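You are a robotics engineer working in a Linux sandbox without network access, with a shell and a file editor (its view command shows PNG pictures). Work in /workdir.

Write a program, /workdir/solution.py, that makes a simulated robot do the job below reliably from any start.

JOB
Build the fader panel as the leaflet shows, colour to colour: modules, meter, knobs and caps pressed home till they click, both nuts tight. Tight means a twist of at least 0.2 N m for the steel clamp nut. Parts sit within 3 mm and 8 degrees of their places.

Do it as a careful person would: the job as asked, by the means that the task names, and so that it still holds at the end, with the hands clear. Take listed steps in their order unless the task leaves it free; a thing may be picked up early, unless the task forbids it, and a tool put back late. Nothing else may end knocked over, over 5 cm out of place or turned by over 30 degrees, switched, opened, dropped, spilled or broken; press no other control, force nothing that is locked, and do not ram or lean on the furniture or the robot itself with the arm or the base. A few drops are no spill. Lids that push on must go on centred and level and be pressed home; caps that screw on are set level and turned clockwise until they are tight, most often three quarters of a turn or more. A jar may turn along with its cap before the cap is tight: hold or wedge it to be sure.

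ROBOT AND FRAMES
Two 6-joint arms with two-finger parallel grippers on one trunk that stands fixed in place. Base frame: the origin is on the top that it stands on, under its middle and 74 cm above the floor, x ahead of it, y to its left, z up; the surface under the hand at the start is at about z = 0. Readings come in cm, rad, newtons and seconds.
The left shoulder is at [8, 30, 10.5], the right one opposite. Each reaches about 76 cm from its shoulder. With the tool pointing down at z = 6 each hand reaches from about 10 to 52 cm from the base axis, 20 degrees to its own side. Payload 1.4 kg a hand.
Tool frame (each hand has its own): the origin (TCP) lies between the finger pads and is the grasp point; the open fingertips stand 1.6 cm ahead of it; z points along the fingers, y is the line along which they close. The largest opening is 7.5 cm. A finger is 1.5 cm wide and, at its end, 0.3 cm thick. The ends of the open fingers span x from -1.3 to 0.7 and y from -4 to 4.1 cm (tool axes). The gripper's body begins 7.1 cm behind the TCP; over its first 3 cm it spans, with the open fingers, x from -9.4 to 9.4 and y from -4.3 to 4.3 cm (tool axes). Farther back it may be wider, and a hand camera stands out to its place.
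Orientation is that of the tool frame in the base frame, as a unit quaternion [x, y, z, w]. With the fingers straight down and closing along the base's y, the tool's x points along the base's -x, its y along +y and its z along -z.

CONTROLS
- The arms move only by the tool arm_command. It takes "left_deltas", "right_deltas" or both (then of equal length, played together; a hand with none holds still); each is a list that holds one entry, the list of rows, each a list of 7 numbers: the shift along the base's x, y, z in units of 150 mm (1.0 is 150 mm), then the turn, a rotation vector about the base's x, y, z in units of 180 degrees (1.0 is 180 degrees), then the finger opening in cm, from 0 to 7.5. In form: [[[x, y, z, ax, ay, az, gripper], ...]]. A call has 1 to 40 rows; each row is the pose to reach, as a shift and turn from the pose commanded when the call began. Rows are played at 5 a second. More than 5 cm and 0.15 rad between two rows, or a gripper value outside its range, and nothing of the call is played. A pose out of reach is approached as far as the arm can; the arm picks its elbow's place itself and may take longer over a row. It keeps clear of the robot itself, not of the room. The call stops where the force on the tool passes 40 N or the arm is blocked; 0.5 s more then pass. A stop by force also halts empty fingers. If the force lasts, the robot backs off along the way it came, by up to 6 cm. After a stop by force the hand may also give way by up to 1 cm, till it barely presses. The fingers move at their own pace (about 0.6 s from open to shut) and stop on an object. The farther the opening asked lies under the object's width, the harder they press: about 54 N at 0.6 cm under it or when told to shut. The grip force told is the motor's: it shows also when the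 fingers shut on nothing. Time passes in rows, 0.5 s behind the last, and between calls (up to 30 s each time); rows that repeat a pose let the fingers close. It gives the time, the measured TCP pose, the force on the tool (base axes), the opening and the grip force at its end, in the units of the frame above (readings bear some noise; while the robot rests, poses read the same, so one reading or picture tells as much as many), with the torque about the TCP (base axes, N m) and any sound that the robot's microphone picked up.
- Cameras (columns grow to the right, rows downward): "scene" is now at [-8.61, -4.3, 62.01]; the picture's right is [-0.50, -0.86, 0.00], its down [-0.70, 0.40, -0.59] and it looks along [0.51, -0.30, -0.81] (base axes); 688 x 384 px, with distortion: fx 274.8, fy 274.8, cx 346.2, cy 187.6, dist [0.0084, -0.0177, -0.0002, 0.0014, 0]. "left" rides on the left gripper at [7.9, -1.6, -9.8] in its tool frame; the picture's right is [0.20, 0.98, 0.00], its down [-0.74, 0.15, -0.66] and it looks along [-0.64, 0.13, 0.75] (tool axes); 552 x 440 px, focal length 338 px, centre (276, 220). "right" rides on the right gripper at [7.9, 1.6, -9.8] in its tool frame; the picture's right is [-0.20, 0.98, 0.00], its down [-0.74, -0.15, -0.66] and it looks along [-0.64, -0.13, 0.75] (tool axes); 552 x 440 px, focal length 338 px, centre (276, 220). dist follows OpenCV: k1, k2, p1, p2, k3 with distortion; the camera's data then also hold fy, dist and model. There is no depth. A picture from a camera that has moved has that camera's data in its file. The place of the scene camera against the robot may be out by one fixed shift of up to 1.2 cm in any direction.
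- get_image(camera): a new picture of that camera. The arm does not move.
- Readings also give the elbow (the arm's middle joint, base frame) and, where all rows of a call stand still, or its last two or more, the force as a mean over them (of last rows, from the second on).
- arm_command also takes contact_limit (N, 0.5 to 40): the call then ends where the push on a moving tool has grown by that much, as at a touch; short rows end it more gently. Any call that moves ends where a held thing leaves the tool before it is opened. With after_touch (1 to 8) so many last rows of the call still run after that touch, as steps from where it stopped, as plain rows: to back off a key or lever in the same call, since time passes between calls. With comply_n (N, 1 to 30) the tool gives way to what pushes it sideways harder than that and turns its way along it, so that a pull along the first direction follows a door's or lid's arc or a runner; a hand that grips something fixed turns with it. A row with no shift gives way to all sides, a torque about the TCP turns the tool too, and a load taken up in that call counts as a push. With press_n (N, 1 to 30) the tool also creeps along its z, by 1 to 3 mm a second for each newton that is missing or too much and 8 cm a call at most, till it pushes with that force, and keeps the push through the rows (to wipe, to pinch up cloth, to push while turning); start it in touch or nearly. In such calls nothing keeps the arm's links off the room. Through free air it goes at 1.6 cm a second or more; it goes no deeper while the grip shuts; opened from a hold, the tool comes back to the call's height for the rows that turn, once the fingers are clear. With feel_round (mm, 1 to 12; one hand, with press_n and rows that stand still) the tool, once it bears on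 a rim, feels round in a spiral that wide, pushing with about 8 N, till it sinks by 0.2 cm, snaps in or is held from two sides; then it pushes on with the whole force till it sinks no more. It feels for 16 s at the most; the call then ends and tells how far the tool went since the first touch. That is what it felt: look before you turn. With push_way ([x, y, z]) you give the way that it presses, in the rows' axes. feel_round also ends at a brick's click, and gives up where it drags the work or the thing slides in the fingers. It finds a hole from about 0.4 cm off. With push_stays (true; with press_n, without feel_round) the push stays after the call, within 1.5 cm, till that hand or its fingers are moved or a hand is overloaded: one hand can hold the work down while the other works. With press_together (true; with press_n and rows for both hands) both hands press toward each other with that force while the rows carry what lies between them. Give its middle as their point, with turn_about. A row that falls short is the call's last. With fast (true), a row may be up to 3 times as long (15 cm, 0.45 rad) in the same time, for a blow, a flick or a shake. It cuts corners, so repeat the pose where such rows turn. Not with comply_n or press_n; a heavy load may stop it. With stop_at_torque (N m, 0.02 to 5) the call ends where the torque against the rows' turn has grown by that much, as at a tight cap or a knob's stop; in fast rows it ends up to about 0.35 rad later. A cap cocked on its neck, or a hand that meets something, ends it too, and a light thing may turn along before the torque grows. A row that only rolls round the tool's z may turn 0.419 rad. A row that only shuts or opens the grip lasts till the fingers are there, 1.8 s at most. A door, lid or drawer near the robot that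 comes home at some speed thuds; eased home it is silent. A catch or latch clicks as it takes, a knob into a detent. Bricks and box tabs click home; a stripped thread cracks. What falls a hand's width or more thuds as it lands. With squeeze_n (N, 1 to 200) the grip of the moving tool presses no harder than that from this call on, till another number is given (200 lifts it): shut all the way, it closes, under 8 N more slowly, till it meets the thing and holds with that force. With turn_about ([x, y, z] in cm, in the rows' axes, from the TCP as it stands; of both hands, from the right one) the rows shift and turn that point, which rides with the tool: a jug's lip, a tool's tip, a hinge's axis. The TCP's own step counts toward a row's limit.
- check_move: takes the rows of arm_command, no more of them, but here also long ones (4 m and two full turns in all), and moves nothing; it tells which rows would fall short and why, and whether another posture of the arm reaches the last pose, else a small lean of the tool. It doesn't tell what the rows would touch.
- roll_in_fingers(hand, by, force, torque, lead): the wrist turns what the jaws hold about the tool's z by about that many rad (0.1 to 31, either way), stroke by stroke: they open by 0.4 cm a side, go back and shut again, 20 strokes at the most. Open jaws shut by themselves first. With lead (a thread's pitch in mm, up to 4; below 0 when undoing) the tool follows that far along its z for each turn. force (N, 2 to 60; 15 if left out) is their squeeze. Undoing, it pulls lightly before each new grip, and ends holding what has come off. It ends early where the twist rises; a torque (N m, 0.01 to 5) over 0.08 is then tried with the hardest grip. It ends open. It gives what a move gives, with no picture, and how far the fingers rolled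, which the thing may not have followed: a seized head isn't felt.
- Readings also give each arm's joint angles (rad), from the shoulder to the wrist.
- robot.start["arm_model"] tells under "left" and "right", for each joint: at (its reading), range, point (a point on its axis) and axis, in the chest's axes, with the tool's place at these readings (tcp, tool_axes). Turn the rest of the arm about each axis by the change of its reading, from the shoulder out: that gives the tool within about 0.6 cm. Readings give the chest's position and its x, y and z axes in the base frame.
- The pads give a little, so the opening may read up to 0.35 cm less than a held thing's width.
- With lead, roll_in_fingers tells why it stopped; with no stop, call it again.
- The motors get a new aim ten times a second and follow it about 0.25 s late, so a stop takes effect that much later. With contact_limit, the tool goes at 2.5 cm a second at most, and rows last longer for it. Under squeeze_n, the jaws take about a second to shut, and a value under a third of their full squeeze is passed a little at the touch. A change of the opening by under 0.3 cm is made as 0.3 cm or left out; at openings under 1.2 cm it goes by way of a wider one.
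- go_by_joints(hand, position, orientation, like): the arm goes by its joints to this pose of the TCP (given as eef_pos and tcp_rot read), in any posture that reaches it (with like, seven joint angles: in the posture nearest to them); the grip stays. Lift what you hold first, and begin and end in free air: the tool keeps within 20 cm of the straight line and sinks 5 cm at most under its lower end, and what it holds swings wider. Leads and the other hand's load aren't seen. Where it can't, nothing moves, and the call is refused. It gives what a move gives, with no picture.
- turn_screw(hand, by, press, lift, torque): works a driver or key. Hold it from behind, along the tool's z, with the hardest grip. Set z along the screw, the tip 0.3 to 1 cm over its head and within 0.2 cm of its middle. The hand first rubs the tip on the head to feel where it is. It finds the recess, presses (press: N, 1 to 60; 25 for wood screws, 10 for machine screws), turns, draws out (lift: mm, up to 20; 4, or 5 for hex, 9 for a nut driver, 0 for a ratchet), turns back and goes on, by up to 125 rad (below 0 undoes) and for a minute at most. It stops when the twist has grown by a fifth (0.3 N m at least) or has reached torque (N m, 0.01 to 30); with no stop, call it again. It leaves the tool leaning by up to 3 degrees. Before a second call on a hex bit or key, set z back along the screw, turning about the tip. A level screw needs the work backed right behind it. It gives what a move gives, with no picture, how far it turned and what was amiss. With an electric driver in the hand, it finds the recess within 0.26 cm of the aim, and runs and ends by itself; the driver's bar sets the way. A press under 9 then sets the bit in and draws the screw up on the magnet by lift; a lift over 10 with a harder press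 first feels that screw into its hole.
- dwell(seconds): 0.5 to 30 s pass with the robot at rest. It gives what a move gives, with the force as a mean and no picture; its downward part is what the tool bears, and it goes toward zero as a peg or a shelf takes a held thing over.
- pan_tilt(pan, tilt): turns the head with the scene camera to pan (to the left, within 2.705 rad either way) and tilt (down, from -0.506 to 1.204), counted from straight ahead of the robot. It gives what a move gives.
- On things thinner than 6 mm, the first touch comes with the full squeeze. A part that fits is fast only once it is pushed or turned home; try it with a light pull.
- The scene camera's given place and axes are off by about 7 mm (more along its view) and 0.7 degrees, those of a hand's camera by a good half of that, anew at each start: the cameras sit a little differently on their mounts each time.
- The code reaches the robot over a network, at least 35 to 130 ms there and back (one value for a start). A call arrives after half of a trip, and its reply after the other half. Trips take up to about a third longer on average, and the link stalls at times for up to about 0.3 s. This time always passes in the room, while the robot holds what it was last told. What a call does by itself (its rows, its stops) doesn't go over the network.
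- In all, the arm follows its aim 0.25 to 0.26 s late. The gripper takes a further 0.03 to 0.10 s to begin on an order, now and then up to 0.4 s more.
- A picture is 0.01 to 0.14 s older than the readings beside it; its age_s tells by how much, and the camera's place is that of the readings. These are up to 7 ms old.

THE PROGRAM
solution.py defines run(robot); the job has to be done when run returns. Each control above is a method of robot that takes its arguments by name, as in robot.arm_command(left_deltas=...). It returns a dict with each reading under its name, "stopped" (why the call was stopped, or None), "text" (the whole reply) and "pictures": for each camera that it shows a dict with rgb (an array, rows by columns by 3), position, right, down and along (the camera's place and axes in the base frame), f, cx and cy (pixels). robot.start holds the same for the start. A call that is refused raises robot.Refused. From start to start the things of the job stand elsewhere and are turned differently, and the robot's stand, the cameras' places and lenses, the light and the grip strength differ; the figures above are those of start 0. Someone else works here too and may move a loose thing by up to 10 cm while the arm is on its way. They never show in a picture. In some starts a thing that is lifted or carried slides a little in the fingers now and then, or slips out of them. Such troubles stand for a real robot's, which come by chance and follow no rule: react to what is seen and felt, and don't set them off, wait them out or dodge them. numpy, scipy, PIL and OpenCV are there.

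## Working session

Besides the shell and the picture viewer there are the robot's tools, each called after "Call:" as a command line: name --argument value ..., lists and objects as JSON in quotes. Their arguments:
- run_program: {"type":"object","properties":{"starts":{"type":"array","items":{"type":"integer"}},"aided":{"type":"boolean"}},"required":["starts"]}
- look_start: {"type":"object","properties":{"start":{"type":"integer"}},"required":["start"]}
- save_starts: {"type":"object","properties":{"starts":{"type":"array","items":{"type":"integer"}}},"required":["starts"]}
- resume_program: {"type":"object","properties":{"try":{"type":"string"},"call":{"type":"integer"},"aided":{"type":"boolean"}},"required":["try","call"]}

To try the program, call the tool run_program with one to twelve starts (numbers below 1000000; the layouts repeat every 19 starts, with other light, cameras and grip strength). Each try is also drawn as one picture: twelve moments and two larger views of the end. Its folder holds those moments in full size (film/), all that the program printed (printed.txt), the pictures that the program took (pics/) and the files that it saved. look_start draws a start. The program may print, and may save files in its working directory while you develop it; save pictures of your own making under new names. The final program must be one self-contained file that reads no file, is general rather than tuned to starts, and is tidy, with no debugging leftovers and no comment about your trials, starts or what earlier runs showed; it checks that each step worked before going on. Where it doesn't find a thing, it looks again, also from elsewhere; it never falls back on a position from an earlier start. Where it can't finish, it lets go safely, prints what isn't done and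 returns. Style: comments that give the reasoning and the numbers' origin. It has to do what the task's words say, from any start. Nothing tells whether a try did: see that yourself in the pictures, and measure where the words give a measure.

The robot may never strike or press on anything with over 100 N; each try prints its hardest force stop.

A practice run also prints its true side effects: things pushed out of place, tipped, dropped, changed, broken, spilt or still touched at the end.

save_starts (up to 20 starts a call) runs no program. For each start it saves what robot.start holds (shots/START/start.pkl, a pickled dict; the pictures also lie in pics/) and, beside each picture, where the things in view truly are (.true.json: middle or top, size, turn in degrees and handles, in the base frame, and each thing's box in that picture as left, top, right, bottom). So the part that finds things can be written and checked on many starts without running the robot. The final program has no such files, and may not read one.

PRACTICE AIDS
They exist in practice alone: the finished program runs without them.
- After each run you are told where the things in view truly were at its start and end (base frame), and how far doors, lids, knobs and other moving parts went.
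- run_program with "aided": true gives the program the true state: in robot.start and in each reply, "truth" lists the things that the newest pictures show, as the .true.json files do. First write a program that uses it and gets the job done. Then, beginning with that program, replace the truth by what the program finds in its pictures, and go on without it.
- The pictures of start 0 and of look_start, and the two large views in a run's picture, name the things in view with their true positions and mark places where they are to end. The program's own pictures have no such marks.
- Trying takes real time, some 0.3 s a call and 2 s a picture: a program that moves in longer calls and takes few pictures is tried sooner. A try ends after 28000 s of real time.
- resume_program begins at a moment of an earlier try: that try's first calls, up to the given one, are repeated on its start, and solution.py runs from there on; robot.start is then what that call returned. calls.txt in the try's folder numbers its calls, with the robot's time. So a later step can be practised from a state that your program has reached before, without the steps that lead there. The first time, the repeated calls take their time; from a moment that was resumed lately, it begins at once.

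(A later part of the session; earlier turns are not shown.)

```bash
cd /workdir; cat src/f_find.py
```

```text
from e_space import *

# ---------------------------------------------------------------------------
# Finding the parts in pictures.
# ---------------------------------------------------------------------------

# Hue as (log R/G, log B/G) less that of the grey table, measured on the parts.
HUES = {"red": (0.93, -0.05), "yellow": (0.21, -1.09), "green": (-0.61, -0.43), "blue": (-0.39, 0.55)}
BOARD_HUE = np.array([-0.17, 0.22])
# The share of each hue that other things have too: the board's wooden edge and its blue top.
DULL = {"red": 0.15, "yellow": 0.3, "green": 0.1, "blue": 0.4}
BLOCKS = 1.8  # the bar is laid out on two little blocks
LEVELS = (0.0, MAT, BLOCKS, DECK, BAY_FLOOR + PLATE)  # on which things come to lie


class Thing:
    """A part and where it is. doubt (about 0 to 1) tells how badly pictures and model agreed."""

    def __init__(self, kind, colour, T, flat=True):
        self.kind, self.colour, self.pose, self.flat = kind, colour, T, flat
        self.level = min(LEVELS, key=lambda z: abs(z - apply(T, kind.corners)[:, 2].min()))
        self.shape = kind.shapes[colour]
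        self.doubt, self.seated = 0.0, False
        self.views = []

    def __str__(self):
        return f"{self.colour} {self.kind.name}" if self.colour else self.kind.name

    @property
    def middle(self):
        return apply(self.pose, self.kind.middle)

    @property
    def solids(self):
        return [solid.moved(self.pose) for solid in self.shape.solids]

    def copy(self):
        other = Thing(self.kind, self.colour, self.pose, self.flat)
        other.level = self.level
        return other

    def rested(self):
        """The pose without the little tilt and lift that a fit leaves."""
        up, T = self.pose[2, :3], self.pose
        if self.flat and (self.kind.small or self.upright):
            exact = np.eye(3)[np.argmax(np.abs(up))] * np.sign(up)
            if self.kind.turns == 24 and abs(up[2]) < 0.7:
                exact = unit(up * (1, 1, 0))
            R = T[:3, :3] @ rotation(np.cross(exact, up))
            T = pose(self.middle - R @ self.kind.middle, R)
        lift = apply(T, self.kind.corners)[:, 2].min() - self.level
        return shifted(T, -lift * EZ) if self.kind.small or abs(lift) < 0.35 else T

    @property
    def upright(self):
        return self.pose[2, 2] > 0.9 or self.kind is NUT and self.pose[2, 2] < -0.9

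    @property
    def sure(self):
        """Which way a lying cap points shows only when it is seen from two sides."""
        if self.kind not in CAPS or self.upright and self.flat and self.doubt < 0.25:
            return True
        sights = [view.camera[:3, 3] - self.middle for view in self.views]
        sights = [sight for sight in sights if np.linalg.norm(sight) < 28]
        return any(angle_between(a, b) > 0.7 for a in sights for b in sights)


def chroma(rgb):
    logs = np.log(rgb + 4)
    return logs[..., ::2] - logs[..., 1:2]


def tint(picture, colour, window=np.s_[:, :]):
    """For each pixel, from 0 for the background to 1 for the colour of a part."""
    hue = np.array(HUES[colour], np.float32)
    c = (chroma(picture.soft[window]) - picture.cast.astype(np.float32)) / (hue @ hue)
    along, across = c @ hue, np.abs(c @ (hue[::-1] * np.float32((1, -1))))
    return np.clip((np.minimum(along, 3 * (along - 2 * across)) - DULL[colour]) / (0.85 - DULL[colour]), 0, 1)


def blobs(mask, least, most=np.inf):
    """(centre, area, outline) in pixels of the mask's patches, their holes filled."""
    found = []
    for contour in cv2.findContours(mask.astype(np.uint8), cv2.RETR_CCOMP, cv2.CHAIN_APPROX_SIMPLE)[0]:
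        area = -cv2.contourArea(contour, oriented=True)
        if area >= 0 and least <= area + 2 * np.sqrt(area) + 1 <= most:
            hull = cv2.convexHull(contour)
            m = cv2.moments(hull)
            centre = np.array([m["m10"], m["m01"]]) / m["m00"] if m["m00"] else hull[:, 0].mean(axis=0)
            found.append((centre, area + 2 * np.sqrt(area) + 1, hull[:, 0].astype(float)))
    return found


def spots(picture, sign, least, most):
    """Middles of compact patches of least to most cm2, lighter (sign 1) or darker than all round them."""
    grey, found = picture.soft.mean(axis=2), []
    for level in np.geomspace(max(8, grey.min()), grey.max(), 18)[1:-1]:
        for centre, area, hull in blobs(sign * grey > sign * level, 3 + 25 * least, 1000 * most):
            size = area * (np.linalg.norm(picture.on_level(centre, 2) - picture.camera[:3, 3]) / picture.focal[0]) ** 2
            if least < size < most and np.ptp(hull, axis=0).max() < 2.2 * np.sqrt(area):
                found.append(centre)
    # A true spot stands out at more than one level.
    kept = []
    for centre in found:
        near = [c for c in found if np.abs(c - centre).max() < 3]
        if len(near) > 1 and not any(np.abs(c - centre).max() < 4 for c in kept):
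            kept.append(np.mean(near, axis=0))
    return kept


def agreement(picture, shape, poses):
    """A quick, rough measure of how well each of many poses puts the shape on edges."""
    some = np.flatnonzero(shape.face1.any(axis=1))
    some = some[np.unique(np.linspace(0, len(some) - 1, 150).astype(int))]
    T = inverse(picture.camera) @ poses
    R = T[:, :3, :3].transpose(0, 2, 1)
    point = shape.point[some] @ R + T[:, None, :3, 3]
    seen = np.minimum((shape.face1[some] @ R * point).sum(2), (shape.face2[some] @ R * point).sum(2)) < 0
    uv = picture.project(point)
    u, v = np.moveaxis(unit(picture.project(point + 0.01 * shape.along[some] @ R) - uv), 2, 0)
    cos, sin = np.moveaxis(picture.sample(uv, picture.edge_field), 2, 0)
    weight = seen * picture.inside(uv) * shape.weight[some]
    return (weight * (cos * (v * v - u * u) - sin * 2 * u * v - 0.2)).sum(1)


def misfit(picture, thing, T):
    """The area (cm2) in which the picture's colour belies that the thing is at T."""
    centre = apply(T, thing.kind.mark)
    scale = apply(inverse(picture.camera), centre)[2] / picture.focal[0]
    low = np.maximum(picture.pixel(centre) - 1.9 / scale, 0).astype(int)
    high = np.maximum(picture.pixel(centre) + 1.9 / scale, low + 2).astype(int)
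    window = np.s_[low[1]:high[1], low[0]:high[0]]
    seen, light = tint(picture, thing.colour, window), picture.soft[window].max(axis=2)
    if seen.size == 0 or seen.max() < 0.5:
        return 3.0
    eye = apply(inverse(T), picture.camera[:3, 3])[2]
    coats = sorted(thing.shape.paint, key=lambda coat: -abs(coat[0][:, 2].mean() - eye))
    canvas = np.zeros((3 * seen.shape[0], 3 * seen.shape[1]), np.uint8)
    for corners, coat in coats:
        hull = cv2.convexHull(np.rint((picture.pixel(apply(T, corners)) - low) * 48 + 16).astype(np.int32))
        cv2.fillConvexPoly(canvas, hull, 255 * (coat == thing.colour), cv2.LINE_8, 4)
    drawn = cv2.GaussianBlur(cv2.resize(canvas, seen.shape[::-1], interpolation=cv2.INTER_AREA) / 255, (0, 0), 1.1)
    # A face in shadow may lose its colour, and blur spreads the white of a mark.
    lit = np.clip(light / np.percentile(light[seen >= 0.5], 85), 0.3, 1) ** 2
    wrong = np.maximum(seen - drawn - 0.3, 0) + lit * np.maximum(drawn - cv2.dilate(seen, None) - 0.2, 0)
    return float(wrong.sum() * scale ** 2 / 0.7)


def patches(picture, colour, known=()):
    """Blobs of a colour, less those of the known (corners, colour) pairs."""
    mask = (tint(picture, colour) > 0.5).astype(np.uint8)
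    margin = 0.35 * np.array(list(itertools.product((-1, 1), repeat=3)))
    for corners, coat in known:
        local = apply(inverse(picture.camera), (corners[:, None] + margin).reshape(-1, 3))
        if coat == colour and local[:, 2].min() > 2:
            cv2.fillConvexPoly(mask, cv2.convexHull(picture.project(local).astype(np.int32)), 0)
    # The white line across a fader cap must not cut its blob in two.
    size = 2 * int(0.17 * picture.focal[0] / picture.camera[2, 3]) + 5
    mask = cv2.morphologyEx(cv2.morphologyEx(mask, cv2.MORPH_OPEN, np.ones((2, 2))), cv2.MORPH_CLOSE,
                            cv2.getStructuringElement(cv2.MORPH_ELLIPSE, (size, size)))
    return blobs(mask, 15)


def turned(R, count):
    """A rotation, turned about the vertical in count equal steps."""
    return Rotation.from_rotvec(np.outer(np.arange(count) * 2 * np.pi / count, EZ)).as_matrix() @ R


class Bench:
    """The table with all that is known to be on it."""

    GRID = np.array([(x, y, 0) for x in np.arange(-33, 24, 2.5) for y in np.arange(-50, 52, 2.5)], float)
    AROUND = np.array([(0, 0, 0), EX, EY, -EX, -EY])
    TUMBLED = Rotation.random(700, random_state=0).as_matrix()

    def __init__(self, console):
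        self.console, self.room = console, room_solids(console)
        self.frame = CONSOLE.moved(console)
        self.things, self.leads, self.casts = [], [], {}

    def solids(self, but=None):
        return self.frame.solids + [s for thing in self.things if thing is not but for s in thing.solids]

    def ground(self, points):
        """The height of table or board under points."""
        x, y, _ = np.moveaxis(apply(inverse(self.console), points), -1, 0)
        return MAT * ((x > BOARD[0]) & (x < BOARD[1]) & (y > BOARD[2]) & (y < BOARD[3]))

    def levels(self, picture, pixel, height):
        """The surfaces on which a thing may lie if this pixel shows a point that far above it."""
        found = [z for z in (0.0, MAT) if z in self.ground(picture.on_level(pixel, z + height) + 0.8 * self.AROUND)]
        for z in (DECK, BAY_FLOOR + PLATE):
            x, y, _ = apply(inverse(self.console), picture.on_level(pixel, z + height))
            if abs(x) < 10.5 and abs(y + 3) < 14.5:
                found.append(z)
        return found

    def balance(self, picture):
        """Takes the picture's colour cast from the bare table and board."""
        points = apply(self.console, self.GRID)
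        points[:, 2] = self.ground(points)
        points = points[picture.shows(points + 0.3 * EZ, self.room[2:] + self.solids())]
        if len(points) > 12:
            hues = chroma(picture.sample(picture.pixel(points)[None])[0])
            self.casts[picture.name] = np.median(hues - np.outer(points[:, 2] / MAT, BOARD_HUE), axis=0)
        picture.cast = self.casts.get(picture.name, np.zeros(2))

    def screens(self, picture, but=None):
        """The known solids, in the camera's frame."""
        back = inverse(picture.camera)
        return [solid.moved(back) for solid in self.room[1:2] + self.solids(but)]

    def judge(self, picture, thing, screens, shift=0.3, twist=8 * DEG):
        """Fits a thing to a picture, which sets its pose and doubt; False if too little of it is in view."""
        back, sight = inverse(picture.camera), thing.middle - picture.camera[:3, 3]
        distance, tilt = np.linalg.norm(sight), (0.5 if thing.flat else 12) * DEG
        height = max(0.12 if thing.flat else 0.2, 0.006 * distance)
        covariance = spread(back @ pose(thing.middle), (shift, shift, height), (tilt, tilt, twist))
        fit = Fit(picture, thing.shape, back @ thing.rested(), covariance, screens)
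        if fit.count < max(15, 0.35 * len(Edges(picture, thing.shape, fit.T, anywhere=True))):
            return False
        thing.pose, thing.fit = picture.camera @ fit.T, fit
        # Of two that fit alike, the more usual way of lying is to win.
        rarity = 0.2 if not thing.flat else 0 if thing.upright else 0.06 if thing.pose[2, 2] > -0.5 else 0.18
        thing.doubt = 1 - fit.support + 0.01 * fit.strain ** 2 + rarity
        if thing.kind in CAPS:
            thing.doubt += misfit(picture, thing, thing.pose) - 0.4 * (1 - fit.support)
        if distance > 22:
            # From afar, the level that it lies on tells more about its distance than its size does.
            sunk = thing.pose[2, 3] - thing.rested()[2, 3]
            thing.pose = shifted(thing.pose, -sight * sunk / min(sight[2], -0.3 * distance))
        if thing.kind.small and thing.level <= MAT:
            thing.doubt += min(0.3, 0.5 * self.absurdity(thing))
        return True

    def absurdity(self, thing):
        """By how much (cm), beyond the usual error, a small part is in the board or lacks its support."""
        board = self.room[1]
        if thing.level == MAT:
            beyond = board.clearance(thing.middle * (1, 1, 0))
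            return max(0.0, beyond - 0.2) + 0.3 * (not thing.flat)
        gap_ = board.clearance(apply(thing.pose, thing.shape.point)).min()
        return max(0.0, -gap_ - 0.2) + max(0.0, gap_ - 0.4) * (not thing.flat)

    def identify(self, picture, pixel, kinds, colour, screens):
        """Things, the likeliest first, whose mark the pixel may show: upright, lying or leaning."""
        found = []
        for stage, enough in enumerate((0.22, 0.3, 0)):
            for kind in kinds:
                steps = 48 if kind.small else 180
                groups = ([turned(np.eye(3), 1 if kind.turns == 24 else steps)],
                          [turned(R, steps) for R in kind.rests[1:]], [self.TUMBLED] * kind.small)[stage]
                for turns in groups:
                    for T in self.guesses(picture, pixel, kind, colour, turns, 1 + (stage > 0)):
                        thing = Thing(kind, colour, T, flat=stage < 2)
                        if self.judge(picture, thing, screens, 0.2, (5 if kind.small else 2) * DEG):
                            found.append(thing)
            found.sort(key=lambda t: t.doubt)
            if found and found[0].doubt < enough:
                break
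        return found

    def guesses(self, picture, pixel, kind, colour, turns, count):
        """The best few poses with one of these rotations, on each surface that may be meant."""
        heights = -((kind.corners - kind.mark) @ turns[:, 2].T).min(axis=0)
        # A blob's middle is not quite the mark.
        jitter = np.r_[[(0, 0, 0)], 0.3 * turned(np.eye(3), 6)[:, 0]][:7 if len(turns) < 100 else 1]
        for level in [BLOCKS] * (kind is BAR) + self.levels(picture, pixel, heights.mean()):
            poses = np.tile(np.eye(4), (len(jitter), len(turns), 1, 1))
            poses[..., :3, :3] = turns
            poses[..., :3, 3] = picture.on_level(pixel, level + heights) - turns @ kind.mark + jitter[:, None]
            poses = poses.reshape(-1, 4, 4)
            score = agreement(picture, kind.shapes[colour], poses)
            for _ in range(count):
                if score.max() > -np.inf:
                    best = poses[np.argmax(score)]
                    score[poses[:, :3, 2] @ best[:3, 2] > 0.8] = -np.inf
                    yield best

    # -- Keeping track --------------------------------------------------------

    def all_of(self, kind, colour=None):
        return sorted((t for t in self.things if t.kind is kind and t.colour == colour), key=lambda t: t.doubt)

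    def clear_view(self, picture, points, but=None, far=48):
        """Whether points on the table are near and in plain sight."""
        return (np.linalg.norm(points[0] - picture.camera[:3, 3]) < far
                and picture.shows(points, self.room[1:] + self.solids(but)).all())

    def notice(self, picture):
        """Brings what is known up to date with a picture."""
        self.balance(picture)
        self.leads = [lead for lead in self.leads if not self.clear_view(picture, lead[0] + 1.5 * self.AROUND, far=25)]
        for thing in [t for t in self.things if not t.seated and t.kind not in CAPS]:
            self.check(picture, thing)
        for colour in COLOURS:
            if not self.all_of(MODULE, colour):
                self.seek(picture, [centre for centre, _, _ in patches(picture, colour, self.frame.paint)], MODULE, colour)
        if not self.all_of(METER):
            self.seek(picture, spots(picture, 1, 8, 35), METER)
        enough = self.all_of(BAR) and sum(nut.doubt < 0.25 for nut in self.all_of(NUT)) >= 2
        dots = [] if enough else spots(picture, -1, 0.08, 0.6)
        if not self.all_of(BAR):
            self.seek(picture, dots, BAR)
        for colour in COLOURS:
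            self.notice_caps(picture, colour)
        self.seek(picture, dots, NUT)
        # Two things can't be in one place. A cap's colour is better proof than a nut's edges.
        kept = []
        for thing in sorted(self.things, key=lambda t: (t.kind.small, t.kind is NUT, picture not in t.views, t.doubt)):
            if thing.seated or not any(np.linalg.norm(thing.middle - t.middle) < (1.9 if thing.kind is NUT else 1.15)
                                       or min(s.clearance(thing.middle) for s in t.solids) < 0 for t in kept):
                kept.append(thing)
        self.things = kept

    def check(self, picture, thing):
        """Follows a known thing, or forgets it if the picture shows that it is gone."""
        core = apply(thing.pose, (thing.kind.middle + thing.kind.mark) / 2)
        if np.linalg.norm(core - picture.camera[:3, 3]) > 42 or not picture.inside(picture.pixel(core), -60):
            return
        trial = thing.copy()
        if self.judge(picture, trial, self.screens(picture, thing), 0.35, (8 if thing.kind.small else 1.5) * DEG):
            if trial.doubt < 0.4:
                thing.pose, thing.doubt, thing.fit = trial.pose, trial.doubt, trial.fit
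                thing.views = [picture]
            elif (thing.kind.small or trial.doubt > thing.kind.limit + 0.1) and self.clear_view(picture, core[None] + EZ, thing):
                self.things.remove(thing)

    def seek(self, picture, pixels, kind, colour=None):
        """Adds the things of a kind whose mark is at one of the pixels."""
        for pixel in pixels:
            point = picture.on_level(pixel, kind.mark[2])
            if not self.clear_view(picture, point[None] + 0.3 * EZ):
                continue
            found = self.identify(picture, pixel, [kind], colour, self.screens(picture))
            if not found or found[0].doubt > kind.limit + 0.1:
                continue
            thing = found[0]
            near = np.linalg.norm(point - picture.camera[:3, 3]) < 25
            if thing.doubt > (kind.limit - 0.07 if near else 0.33):
                self.leads += [(thing.middle, colour or kind)] * (not near)
                continue
            thing.views = [picture]
            self.things.append(thing)
            if kind is not NUT:
                # Its markings may have been taken for small parts before.
                self.things = [t for t in self.things if t.seated or not t.kind.small or not t.views
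                               or t.views[0].shows(t.middle[None], thing.solids)[0]]
                return

    def notice_caps(self, picture, colour):
        known = self.frame.paint + [(apply(t.pose, corners), coat) for t in self.things
                                    if t.seated or t.kind is MODULE for corners, coat in t.shape.paint]
        loose = [t for t in self.things if t.kind in CAPS and t.colour == colour and not t.seated]
        for centre, area, outline in patches(picture, colour, known):
            point = picture.on_level(centre, 1.5)
            scale = apply(inverse(picture.camera), point)[2] / picture.focal[0]
            old = next((t for t in loose if np.linalg.norm(picture.pixel(t.middle) - centre) * scale < 1.3), None)
            if old:
                loose.remove(old)
            if not 0.3 < area * scale ** 2 < 16 or not picture.shows(point[None], self.room[2:], 0.3)[0]:
                continue
            rim = picture.on_level(outline + 3 * unit(outline - centre), 2.5)
            whole = picture.shows(rim, self.room[2:]).all() and scale * picture.focal[0] < 45
            if not (whole and self.weigh(picture, centre, colour, old)) and not old and scale * picture.focal[0] < 60:
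                self.leads.append((point, colour))
        for thing in loose:
            if self.clear_view(picture, thing.middle + 0.7 * EZ + 0.8 * self.AROUND, thing, 40):
                self.things.remove(thing)

    def weigh(self, picture, pixel, colour, old):
        """Decides what cap a blob is, by this picture and the earlier ones of it."""
        screens = self.screens(picture, old)
        found, views = [], [picture]
        if old:
            trial = old.copy()
            if self.judge(picture, trial, screens, 0.35):
                found = [trial]
                views += old.views[:2] if np.linalg.norm(trial.middle - old.middle) < 0.9 else []
        if not (found and old.sure and found[0].doubt < 0.25):
            found = sorted(found + self.identify(picture, pixel, CAPS, colour, screens), key=lambda t: t.doubt)[:5]
            for thing in found:
                doubts, weights = [thing.doubt], [np.linalg.norm(thing.middle - picture.camera[:3, 3]) ** -2]
                for view in views[1:]:
                    trial = thing.copy()
                    doubts.append(min(0.8, trial.doubt) if self.judge(view, trial, self.screens(view, old)) else 0.5)
                    weights.append(np.linalg.norm(thing.middle - view.camera[:3, 3]) ** -2)
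                thing.doubt = np.average(doubts, weights=weights)
        best = min(found, key=lambda t: t.doubt, default=None)
        if best is None or best.doubt > best.kind.limit:
            return False
        if old:
            old.__dict__.update(best.__dict__)
        else:
            self.things.append(best)
        (old or best).views = views
        return True
```

```bash
cd /workdir; cat dev/exp.py dev/survey_exp.py dev/base.py dev/tools.py dev/data.py dev/t_notice.py dev/zoom.py dev/mont.py solution.py
```

```text
import sys; sys.path[:0]=['/workdir/dev','/workdir/src']
from d_arm import *
from base import say
import pickle
np.set_printoptions(precision=2,suppress=True,linewidth=170)
DOWN=np.diag([-1.,1,-1])
def tool_pose(p,yaw=0,tilt=0,roll=0): return pose(p,rotation(yaw*EZ)@rotation(-tilt*EY)@rotation(roll*EX)@DOWN)
def extra(r): return [l for l in r['text'].split('\n') if not l.startswith(('left','right','chest','head','time','stops so far','stopped in'))]
class Rec:
    """records calls"""
    def __init__(s,robot): s.r=robot; s.start=robot.start; s.log=[]; s.Refused=robot.Refused; s.last=robot.start; s.tag=''; s.n=0; s.truth={}
    def __getattr__(s,name):
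        f=getattr(s.r,name)
        def g(**kw):
            r=f(**kw); s.n+=1
            for t in r.get('truth') or []: s.truth[t['name']]=t
            if name=='get_image': s.log.append(dict(cam=kw['camera'],tag=s.tag,pic=r['pictures'][kw['camera']],read={k:v for k,v in s.last.items() if k!='pictures'},truth=r.get('truth'),n=s.n))
            elif name!='check_move':
                s.last=r
                if extra(r) or r['stopped']: say('   ',s.n,name,r['stopped'],extra(r))
            return r
        return g
    def save(s): pickle.dump(dict(log=s.log,start=dict(s.start)),open('log.pkl','wb'))
CONSOLE=console_shape()
def travel(a,T,z=12):
    path=[]; T0=a.tool
    if T0[2,3]<z-1 and np.linalg.norm(T0[:2,3]-T[:2,3])>3: path+=a.line(shifted(T0,(0,0,z-T0[2,3])),3)
    up=shifted(T,(0,0,max(0,z-T[2,3]))) if np.linalg.norm(T0[:2,3]-T[:2,3])>3 else T
    path+=[a.reaches(up,.02)]
    if up is not T: path+=a.line(T,3,origin=up)
    a.follow(path)
def anchor(a,W,shape=CONSOLE,learn=True):
    pic=a.picture(); T0,cov=a.model.prior(pic.state,W)
    f=best_fit(pic,shape,T0,cov if learn else cov+spread(inverse(a.model.mount),.15,.4*DEG))
    if learn:
        e=gap(inverse(T0@inverse(W))@inverse(a.model.mount),W@inverse(f.T)@inverse(a.model.mount))
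        say('cal',round(f.support,2),f.count,e[:3],e[3:]/DEG)
        if f.support>.6 and f.count>60: a.model.learn(pic.state,W,f)
    pic.camera=a.model.tool(*pic.state)@a.model.mount
    return pic,f
def fingers(a):
    pic=a.picture(); pic.blockers=[]; T0,cov=a.model.prior(None,np.eye(4))
    f=best_fit(pic,finger_shape(a.hand,a.opening),T0,cov); e=gap(a.model.design,inverse(f.T))
    say('fingers',a.opening,round(f.support,2),e[:3],e[3:]/DEG)
    if f.support>.5: a.model.learn(None,np.eye(4),f)
def calibrate(a,W):
    fingers(a); c=apply(W,(0,-2,4.4)); az=np.arctan2(*(c-a.chain.foot)[1::-1])
    for k,(yaw,tilt,d,g) in enumerate(((0,0,27,7.5),(.6,.25,24,5),(1.2,0,22,3),(-.6,-.2,25,1.8),(-1.3,.1,22,7.5),(0,.4,22,7.5),(-.3,0,17,7.5))):
        T=tool_pose((0,0,0),az+yaw,tilt); ax=(T@a.model.mount)[:3,2]; T[:3,3]=c-ax*(d-12.7)
        q=a.reaches(T)
        if q is None: say('unreach',k); continue
        a.grip=g; a.follow([q]); anchor(a,W)
        if k<5: fingers(a)
    say('mount',gap(a.model.design,a.model.mount)[:3],'zero',a.model.value[:6]/DEG,'foot',a.model.value[6:9])
def true_tool(a,W,shape=CONSOLE):
    pic,f=anchor(a,W,shape,False)
    return W@inverse(f.T)@inverse(a.model.mount),f.support
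def console_truth(robot):
    c=robot.start['truth'][0]['centre']; return flat_pose(c[0]-16.5,c[1],0)

def seen_in_hand(a,pic,shape,hold,shift=.15,twist=2*DEG):
    back=inverse(a.model.mount); T0=back@hold
    f=best_fit(pic,shape,T0,spread(T0,shift,twist),tries=3); return a.model.mount@f.T,f
def locate(a,pic,shape,W,shift=(.6,.6,.15),twist=(.5*DEG,.5*DEG,5*DEG),blockers=()):
    T0=inverse(pic.camera)@W; f=best_fit(pic,shape,T0,spread(T0,shift,twist),blockers); return pic.camera@f.T,f
def fmt(e): return f'{e[:3]} {e[3:]/DEG}'
def settle(a,goal,**kw):
    n=a.robot.n; ok=a.settle(goal,**kw); say('settle',ok,a.robot.n-n,fmt(gap(goal,a.tool)))
def resumed(R,run):
    old=pickle.load(open(f'/workdir/runs/{run}/log.pkl','rb'))['start']; R.start={**old,**{k:v for k,v in R.start.items() if k not in('truth','pictures')}}
STEPS=[]
_cmd=Arm.command
def _logged(self,aims,free=True,**o):
    q0=self.q.copy(); a0=self.aim.copy(); k=self.aim_known; r=_cmd(self,aims,free,**o); STEPS.append(dict(hand=self.hand,q0=q0,a0=a0,aims=np.array(aims),q=self.q.copy(),free=free,known=k and self.aim_known,leads=self.leads.copy(),F=self.force,o=o)); return r
Arm.command=_logged
_save=Rec.save
def _s(s): _save(s); pickle.dump(STEPS,open('steps.pkl','wb'))
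Rec.save=_s
def push(a,f,point):
    """aim that makes the tool push with force f (N, world) at a world point"""
    J=a.chain.jacobian(a.q,apply(a.chain.forward(a.q)@inverse(a.tool),point))[:3]
    return a.q+J.T@np.asarray(f,float)/100/a.STIFFNESS
from exp import *
from e_space import *
def body(R):
    W=console_truth(R); arms={h:Arm(R,h) for h in ('right','left')}; other={'right':arms['left'],'left':arms['right']}
    fixed=room_solids(W)+[box_solid((-10.2,-17.2,0),(10.2,11.2,7)).moved(W),box_solid((-11,-43,0),(20,37,5.3)).moved(W)]
    rnd=np.random.default_rng(0); meta=[]; R.meta=meta
    def obst(a): return Obstacles(fixed+arm_solids(other[a.hand]))
    def go(a,q,O=None):
        p=plan_way(a,q,O or obst(a))
        if p is None: say('no way'); return False
        r=a.follow(p); return not r['stopped']
    def roomy(a,q,O): pts,pad=hand_points(7.5); return O.clearance(apply(a.model.tool(q),pts),pad)
    def park(a):
        s=1 if a.hand=='left' else -1; O=obst(a)
        for hd in (50,35,20,5):
            q=np.array([a.chain.sign[0]*s*hd*DEG,-.11,1.87,1.38,np.pi/2,0])
            if roomy(a,q,O)>=3: break
        go(a,q); say('parked',a.hand,hd,a.tool[:3,3])
    def shot(a,tag):
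        R.tag=tag; p=a.picture(); R.log[-1].update(camera=p.camera,state=p.state,mount=a.model.mount); return p
    X,Y=np.meshgrid(np.arange(-33,24,3.),np.arange(-48,50,3.)); cells=np.c_[X.ravel(),Y.ravel(),0*X.ravel()]
    cells[:,2]=1+((cells[:,0]>BOARD[0])&(cells[:,0]<BOARD[1])&(cells[:,1]>BOARD[2])&(cells[:,1]<BOARD[3])); cells=apply(W,cells)
    hide=room_solids(W)[2:]+[box_solid((-10.2,-17.2,0),(10.2,11.2,4.4)).moved(W)]
    weight=np.all([s.clearance(cells)>.5 for s in hide],axis=0)*1.
    for h in ('left','right'): park(arms[h])
    for h in ('left','right'):
        a=arms[h]; O=obst(a); R.tag='fingers'; fingers(a); c=apply(W,(0,-2,4.4)); az=heading_of(a,c); cand=[]
        while len(cand)<60:
            T=tool_pose((0,0,0),az+rnd.uniform(-1.7,1.7),rnd.uniform(0,.45)); d=rnd.uniform(19,30+len(cand)*0+15*rnd.random()**3); T[:3,3]=c-(T@a.model.mount)[:3,2]*(d-12.7)+np.r_[rnd.normal(size=2)*3,0]
            q=a.reaches(T,.07)
            if q is not None and roomy(a,q,O)>2.5: cand.append((q,d))
        for k,g in enumerate((7.5,5,3,1.8,7.5)):
            def gain(c):
                T,J,sc=a.model.expect((c[0],np.sign(c[0]-a.q)),W); return np.linalg.slogdet(np.eye(6)+np.linalg.solve(sc*(c[1]/20)**2,J@a.model.covariance@J.T))[1]-(abs(c[0][5])*3+abs(c[1]-27) if k==0 else 0)
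            q,d=max(cand,key=gain); a.grip=g; go(a,q); R.tag='cal'; anchor(a,W); R.log[-1].update(state=a.state)
            if 0<k<4: R.tag='fingers'; fingers(a)
        say('mount',gap(a.model.design,a.model.mount)[:3],'zero',a.model.value[:6]/DEG,'foot',a.model.value[6:9],'lash',a.model.value[18:24]/DEG)
        blank=shot(a,'blank'); views=[]
        while len(views)<500:
            q=rnd.uniform([-1.8,-.4,.8,.9,1.0,-1.95],[1.8,.7,2.1,1.48,2.15,1.95]); T=a.model.tool(q)
            if not 10<T[2,3]<30 or T[2,2]>-.6 or roomy(a,q,O)<3: continue
            cam=T@a.model.mount; P=apply(inverse(cam),cells); d=np.linalg.norm(P,axis=1)
            ok=(P[:,2]>5)&blank.inside(blank.project(P),18)&(d<43)&((cam[2,3]-cells[:,2])/d>.6)
            i=np.flatnonzero(ok); ok[i]=~(hidden(P[i],blank.blockers,.5)|hidden(P[i],[s.moved(inverse(cam)) for s in hide],.5))
            views.append((q,ok))
        for k in range(9):
            mine=np.where((cells[:,1]>0)==(h=='left'),1,.3 if h=='left' else 1)
            sc=[(weight*mine)@ok-2*np.abs(q-a.q).max() for q,ok in views]; q,ok=views[int(np.argmax(sc))]
            if (weight==1)@(mine*ok)<4: break
            say('view',k,q,round(max(sc)),int((weight==1).sum()))
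            views=[v for v in views if v[0] is not q]
            if go(a,q): shot(a,'survey'); weight[ok]*=.12
        # close-ups
        done=set()
        for t in sorted(R.things.values(),key=lambda t:t['name']):
            kind=t['name'].split()[-1]; p=np.array(t['centre']); r=np.hypot(*(p-a.chain.foot)[:2])
            if kind not in('knob','cap','keycap','nut') or (kind,t['tilt']>5) in done or not 22<r<43 or len(done)>=3 or abs(p[1])<12 or (kind,t['tilt']>5) in R.done: continue
            done.add((kind,t['tilt']>5)); R.done.add((kind,t['tilt']>5)); az=heading_of(a,p); O2=Obstacles(O.solids[:len(room_solids(W))+1]+[box_solid(np.array(u['centre'])-max(u['size'])/2*np.array([1,1,0])-[0,0,3],np.array(u['centre'])+max(u['size'])/2*np.array([1,1,0])+[0,0,u['size'][2]/2]) if 'module' not in u['name'] else box_solid((-2,-8.6,-2),(2,8.6,2.1)).moved(flat_pose(*u['centre'],u['yaw']*DEG)) for u in R.things.values() if not any(w in u['name'] for w in('frame','board','bar'))]+O.solids[-4:])
            for yaw,tilt in ((-1.7,0),(-.9,.35),(0,0),(.8,.35),(1.7,0)):
                for d in (17,19,22):
                    T=tool_pose((0,0,0),az+yaw,tilt); T[:3,3]=p-(T@a.model.mount)[:3,2]*(d-12.7); q=a.reaches(T,.07)
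                    if q is not None and roomy(a,q,O2)>1.2:
                        if go(a,q,O2): shot(a,'close '+t['name']); R.log[-1]['thing']=t
                        break
        p=a.line(shifted(a.tool,(0,0,3)))
        if p: a.follow(p)
        park(a)
    R.things_list=list(R.things.values())
    pickle.dump(dict(things=R.things_list,W=W,models={h:(a.model.value,a.leads) for h,a in arms.items()}),open('things.pkl','wb'))
class Rec2(Rec):
    def __init__(s,robot): super().__init__(robot); s.things={}; s.done=set()
    def __getattr__(s,name):
        f=super().__getattr__(name)
        def g(**kw):
            r=f(**kw)
            for t in r.get('truth') or []: s.things[t['name']+(str([round(v/3) for v in t['centre'][:2]]) if 'nut' in t['name'] else '')]=t
            return r
        return g
def run(robot):
    R=Rec2(robot)
    try: body(R)
    finally: R.save()
import numpy as np, time, os, pickle
from scipy.spatial.transform import Rotation as Rot
DOWN = Rot.from_quat([0,1,0,0])
def ori(yaw, pitch=0, roll=0):
    return Rot.from_euler('z',yaw,degrees=True)*Rot.from_euler('y',-pitch,degrees=True)*Rot.from_euler('x',roll,degrees=True)*DOWN
class Bot:
    def __init__(s, robot):
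        s.r=robot; st=robot.start; s.last=st
        s.cmd={h:(np.array(st[h+'_eef_pos']),Rot.from_quat(st[h+'_tcp_rot'])) for h in ('left','right')}
        s.g={h:7.5 for h in s.cmd}
        s.log=[]
    def move(s,h,p,R=None,g=None,hold=2,step=3,**kw):
        p0,R0=s.cmd[h]
        if R is None: R=R0
        if g is not None: s.g[h]=g
        d=np.array(p,float)-p0; rv=(R*R0.inv()).as_rotvec()
        n=int(max(1,np.ceil(np.linalg.norm(d)/step),np.ceil(np.linalg.norm(rv)/0.13)))
        rows=[[float(v) for v in [*(d*k/n/15),*(rv*k/n/np.pi),s.g[h]]] for k in range(1,n+1)]
        rows+=[rows[-1]]*hold
        r=s.r.arm_command(**{h+'_deltas':[rows]},**kw); s.last=r
        s.cmd[h]=(np.array(p,float),R)
        e=np.array(r[h+'_eef_pos'])-p; er=np.degrees((Rot.from_quat(r[h+'_tcp_rot'])*R.inv()).as_rotvec())
        extra=[l for l in r['text'].split('\n') if not l.startswith(('left','right','chest','head','time'))]
        say(h,np.round(p,2),'err',e.round(2),er.round(1),'F',r[h+'_wrist_force'],'op',r[h+'_opening'],r['stopped'] or '',extra or '')
        return r
    def pic(s,c,tag=''):
        r=s.r.get_image(camera=c)
        s.log.append(dict(cam=c,tag=tag,pic=r['pictures'][c],read={k:v for k,v in s.last.items() if k not in('pictures',)},keys=list(r.keys()),truth=r.get('truth')))
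        return r
    def save(s):
        pickle.dump(dict(log=s.log,start={k:v for k,v in s.r.start.items()}),open('log.pkl','wb'))
def say(*a):
    with open('dev.txt','a') as f: print(*a,file=f)
def goto(b,K,h,p,R,**kw):
    """joint-space path, played as rows"""
    p0,R0=b.cmd[h]; q0,_=K.ik(p0,R0,np.array(b.last[h+'_joint angles'])[[0,1,3,4,5,6]].clip(K.rng[:,0]+.04,K.rng[:,1]-.04)); q1,e=K.ik(np.array(p,float),R)
    if e>.05: say('unreachable',p,e); return False
    n=int(np.clip(np.abs(q1-q0).sum()/0.1,2,36)); rows=[]
    for k in range(1,n+1):
        T=K.fk(q0+(q1-q0)*k/n); rows.append([float(v) for v in [*((T[:3,3]-p0)/15),*((Rot.from_matrix(T[:3,:3])*R0.inv()).as_rotvec()/np.pi),b.g[h]]])
    b.last=b.r.arm_command(**{h+'_deltas':[rows+[rows[-1]]*2]},fast=True); b.cmd[h]=(np.array(p,float),R)
    say(h,np.round(p,1),np.round(np.array(b.last[h+'_eef_pos'])-p,2),b.last['stopped'],[l for l in b.last['text'].split('\n') if not l.startswith(('left','right','chest','head','time'))]); return True
import sys; sys.path[:0]=['/workdir/src','/workdir/dev']
from b_vision import *
import pickle
np.set_printoptions(precision=3,suppress=True,linewidth=170)
def load(run): return pickle.load(open(f'/workdir/runs/{run}/log.pkl','rb'))
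def draw(pic,shape,T,im=None,col=None,s=2,fit=None,blockers=(),gamma=0.7):
    if im is None: im=cv2.resize(((pic.soft[...,::-1]/255)**gamma*255).astype(np.uint8),None,fx=s,fy=s,interpolation=cv2.INTER_CUBIC)
    e=Edges(pic,shape,T,blockers)
    if len(e)==0: return im
    off,st=e.match(pic,0.8)
    for uv,o,k in zip(e.uv,off,st):
        c=col or ((0,255,0) if k>.5 and abs(o)<1 else (0,0,255))
        cv2.circle(im,tuple(np.rint(((uv+.5)*s-.5)*16).astype(int)),20,c,-1,cv2.LINE_AA,4)
    return im
def bundle(build,P,free,obs,rounds=4,prior=0.3,verbose=True):
    """obs: dicts pic,T,T0,cov,arg. build(P,arg)->Shape"""
    P=dict(P); P0=dict(P)
    for it in range(rounds):
        H=np.eye(len(free))/prior**2; g=np.array([P0[k]-P[k] for k in free])/prior**2; cache={}; sup=[]; back=[]; rs=[]
        for o in obs:
            a=o.get('arg')
            if a not in cache:
                sh=build(P,a); D=[]
                for k in free:
                    s2=build({**P,k:P[k]+1e-5},a); D.append(((s2.point-sh.point)/1e-5,(np.abs(s2.radius)-np.abs(sh.radius))/1e-5))
                cache[a]=(sh,np.array([d[0] for d in D]),np.array([d[1] for d in D]))
            sh,D,Dr=cache[a]
            f=Fit(o['pic'],sh,o['T0'],o['cov'],start=o.get('T'),search=o.get('T') is None,blockers=o.get('blockers',())); o['T']=f.T; o['fit']=f
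            if f.count<10 or f.support<o.get('min',.35): continue
            sup.append(f.support)
            e=Edges(o['pic'],sh,f.T,o.get('blockers',())); dbt=2.5 if it<rounds-3 else 1.2 if it<rounds-1 else .8
            off,st=e.match(o['pic'],dbt); w=e.weight*st/(1+(off/dbt)**2)**2/.35**2; rs+=list(off[st>.6])
            Jd=np.einsum('knc,nc->nk',D[:,e.index]@f.T[:3,:3].T,e.motion[:,:3])-(Dr[:,e.index]*e.outline*338/e.point[:,2]).T
            S=root(o['cov']); J=e.motion@S; z=np.linalg.solve(S,six_of(f.T@inverse(o['T0'])))
            A=J.T@(w[:,None]*J)+np.eye(6); B=J.T@(w[:,None]*Jd); b=J.T@(w*off)-z
            H+=Jd.T@(w[:,None]*Jd)-B.T@np.linalg.solve(A,B); g+=Jd.T@(w*off)-B.T@np.linalg.solve(A,b)
        d=np.linalg.solve(H,g)
        for k,v in zip(free,d): P[k]+=v
        if verbose: print(it,'used',len(sup),'support',np.mean(sup).round(3),'med|off|',np.median(np.abs(rs)).round(3),'max step',np.abs(d).max().round(3))
    sd=np.sqrt(np.diag(np.linalg.inv(H)))
    print(', '.join(f"{k}={P[k]:.3f}"+(f"(±{s:.2f})" if s>.015 else '') for k,s in zip(free,sd)))
    return P
MOUNT=small_pose(np.array([7.87,1.623,-9.853,-0.5154,-0.6319,1.6895]))
def mount(h): return MOUNT if h=='right' else np.diag([1,-1,1,1])@MOUNT@np.diag([-1,1,1,1])
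def finger_solids(h,op,M=None):
    Mi=inverse(mount(h) if M is None else M); out=[]; g=0 if M is not None else .35
    for s in (1,-1):
        V=lambda L:[(x,s*(op/2+y),z) for x,y,z in L]
        out.append(Solid(V([(.73+g,-.06-g,1.4+g),(.73+g,.28+g,1.4+g),(-.5-g,-.06-g,1.3+g),(-.5-g,.28+g,1.3+g),(.73+g,.74+g,-1.38),(.73+g,.07-g,-1.38),(-2.9-g,.07-g,-1.38),(-1,.74+g,-1.38)])).moved(Mi))
        out.append(Solid(V([(.73+g,.74+g,-1.38),(.73+g,.07-g,-1.38),(-2.9-g,.07-g,-1.38),(-1,.74+g,-1.38),(.73+g,2.5+g,-5),(.73+g,2.5+g,-7),(.73+g,.3-g,-7),(-7-g,.3-g,-6),(-7,.3-g,-7),(-3,2.5,-7)])).moved(Mi))
    out.append(box_solid((-5,-7,-9),(.8+g,7,-6.5+g)).moved(Mi))
    return out
import sys,glob,pickle; sys.path[:0]=['/workdir/dev','/workdir/src']
from e_space import *
np.set_printoptions(precision=2,suppress=True,linewidth=170)
def pictures(pattern='01[34]_*',tags=('survey',)):
    for r in sorted(glob.glob('/workdir/runs/'+pattern)):
        D=pickle.load(open(r+'/things.pkl','rb'))
        for i,l in enumerate(pickle.load(open(r+'/log.pkl','rb'))['log']):
            if not l['tag'].startswith(tags): continue
            pic=Picture(l['pic'],l['cam']); pic.camera=l['camera']
            pic.blockers=[s.moved(inverse(l['mount'])) for s in gripper_solids(l['read'][l['cam']+'_opening'])]
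            yield r[14:],i,pic,l,D
from data import *
from f_find import *
last=None;tt=[]
def report(B,D,r):
    print('==',r,len(B.things),'leads',[(np.round(p[:2]).tolist(),getattr(c,'name',c)) for p,c in B.leads if not any(t.colour==c and np.linalg.norm(t.middle[:2]-p[:2])<4 for t in B.things)],'time',np.round(np.percentile(tt,[50,100]),2))
    left=list(B.things)
    for t in D['things']:
        if any(w in t['name'] for w in('frame','board','leaflet')): continue
        m=[x for x in left if np.linalg.norm(x.middle-t['centre'])<1.2 and x.kind.name.split()[-1]==t['name'].split()[-1]]
        if not m: print('  MISSED',t['name'],t['centre'],t['tilt']); continue
        x=m[0]; left.remove(x); tilt=np.degrees(np.arccos(np.clip(x.pose[2,2],-1,1)))
        if abs(tilt-t['tilt'])>12 or x.doubt>.33: print('  odd',x,x.middle,round(tilt),t['tilt'],round(x.doubt,2),x.sure)
    for x in left: print('  extra',x,x.middle,round(np.degrees(np.arccos(np.clip(x.pose[2,2],-1,1)))),round(x.doubt,2),x.sure)
for r,i,pic,l,D in pictures(sys.argv[1] if len(sys.argv)>1 else '01[34]_*',tags=('survey','blank')):
    if r!=last:
        if last: report(B,D0,last)
        B=Bench(D['W']); last=r; D0=D; tt=[]
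    t0=time.time(); B.notice(pic); tt.append(time.time()-t0)
report(B,D,r)
import sys,pickle,cv2,numpy as np
sys.path.insert(0,'/workdir/dev')
from mont import mont
# zoom.py RUN i,j,k half scale cols [u v]
L=pickle.load(open(f'/workdir/runs/{sys.argv[1]}/log.pkl','rb'))['log']
if sys.argv[2]=='?': print([(i,l['tag']) for i,l in enumerate(L)]); sys.exit()
h=int(sys.argv[3]); s=float(sys.argv[4]); u,v=(int(sys.argv[6]),int(sys.argv[7])) if len(sys.argv)>6 else (276,215)
ims=[];lab=[]
for i in map(int,sys.argv[2].split(',')):
    im=cv2.copyMakeBorder(np.ascontiguousarray(L[i]['pic']['rgb'][...,::-1]),h,h,h,h,0)[v:v+2*h,u:u+2*h]
    im=np.clip((im/max(120,np.percentile(im,99)))**.7*255,0,255).astype(np.uint8)
    ims.append(cv2.resize(cv2.rotate(im,cv2.ROTATE_180),None,fx=s,fy=s,interpolation=cv2.INTER_CUBIC)); lab.append(f"{i} {L[i]['tag']}")
mont(ims,'/workdir/view/a.png',int(sys.argv[5]),1,lab)
import sys, cv2, numpy as np
def mont(files, out, cols=3, scale=1.0, labels=None):
    ims=[cv2.imread(f) if isinstance(f,str) else f for f in files]
    h=max(i.shape[0] for i in ims); w=max(i.shape[1] for i in ims)
    rows=(len(ims)+cols-1)//cols
    M=np.zeros((rows*h,cols*w,3),np.uint8)
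    for k,i in enumerate(ims):
        i=i.copy()
        lab = labels[k] if labels else (files[k][-28:] if isinstance(files[k],str) else '')
        cv2.putText(i,str(lab),(3,13),0,0.45,(0,255,255),1)
        M[(k//cols)*h:(k//cols)*h+i.shape[0],(k%cols)*w:(k%cols)*w+i.shape[1]]=i
    if scale!=1: M=cv2.resize(M,None,fx=scale,fy=scale,interpolation=cv2.INTER_CUBIC if scale>1 else cv2.INTER_AREA)
    cv2.imwrite(out,M)
if __name__=='__main__':
    mont(sys.argv[4:],sys.argv[1],int(sys.argv[2]),float(sys.argv[3]))
import os; os.environ['OPENBLAS_NUM_THREADS']='1'
import sys; sys.path[:0]=['/workdir/dev','/workdir/src']
from survey_exp import run
```

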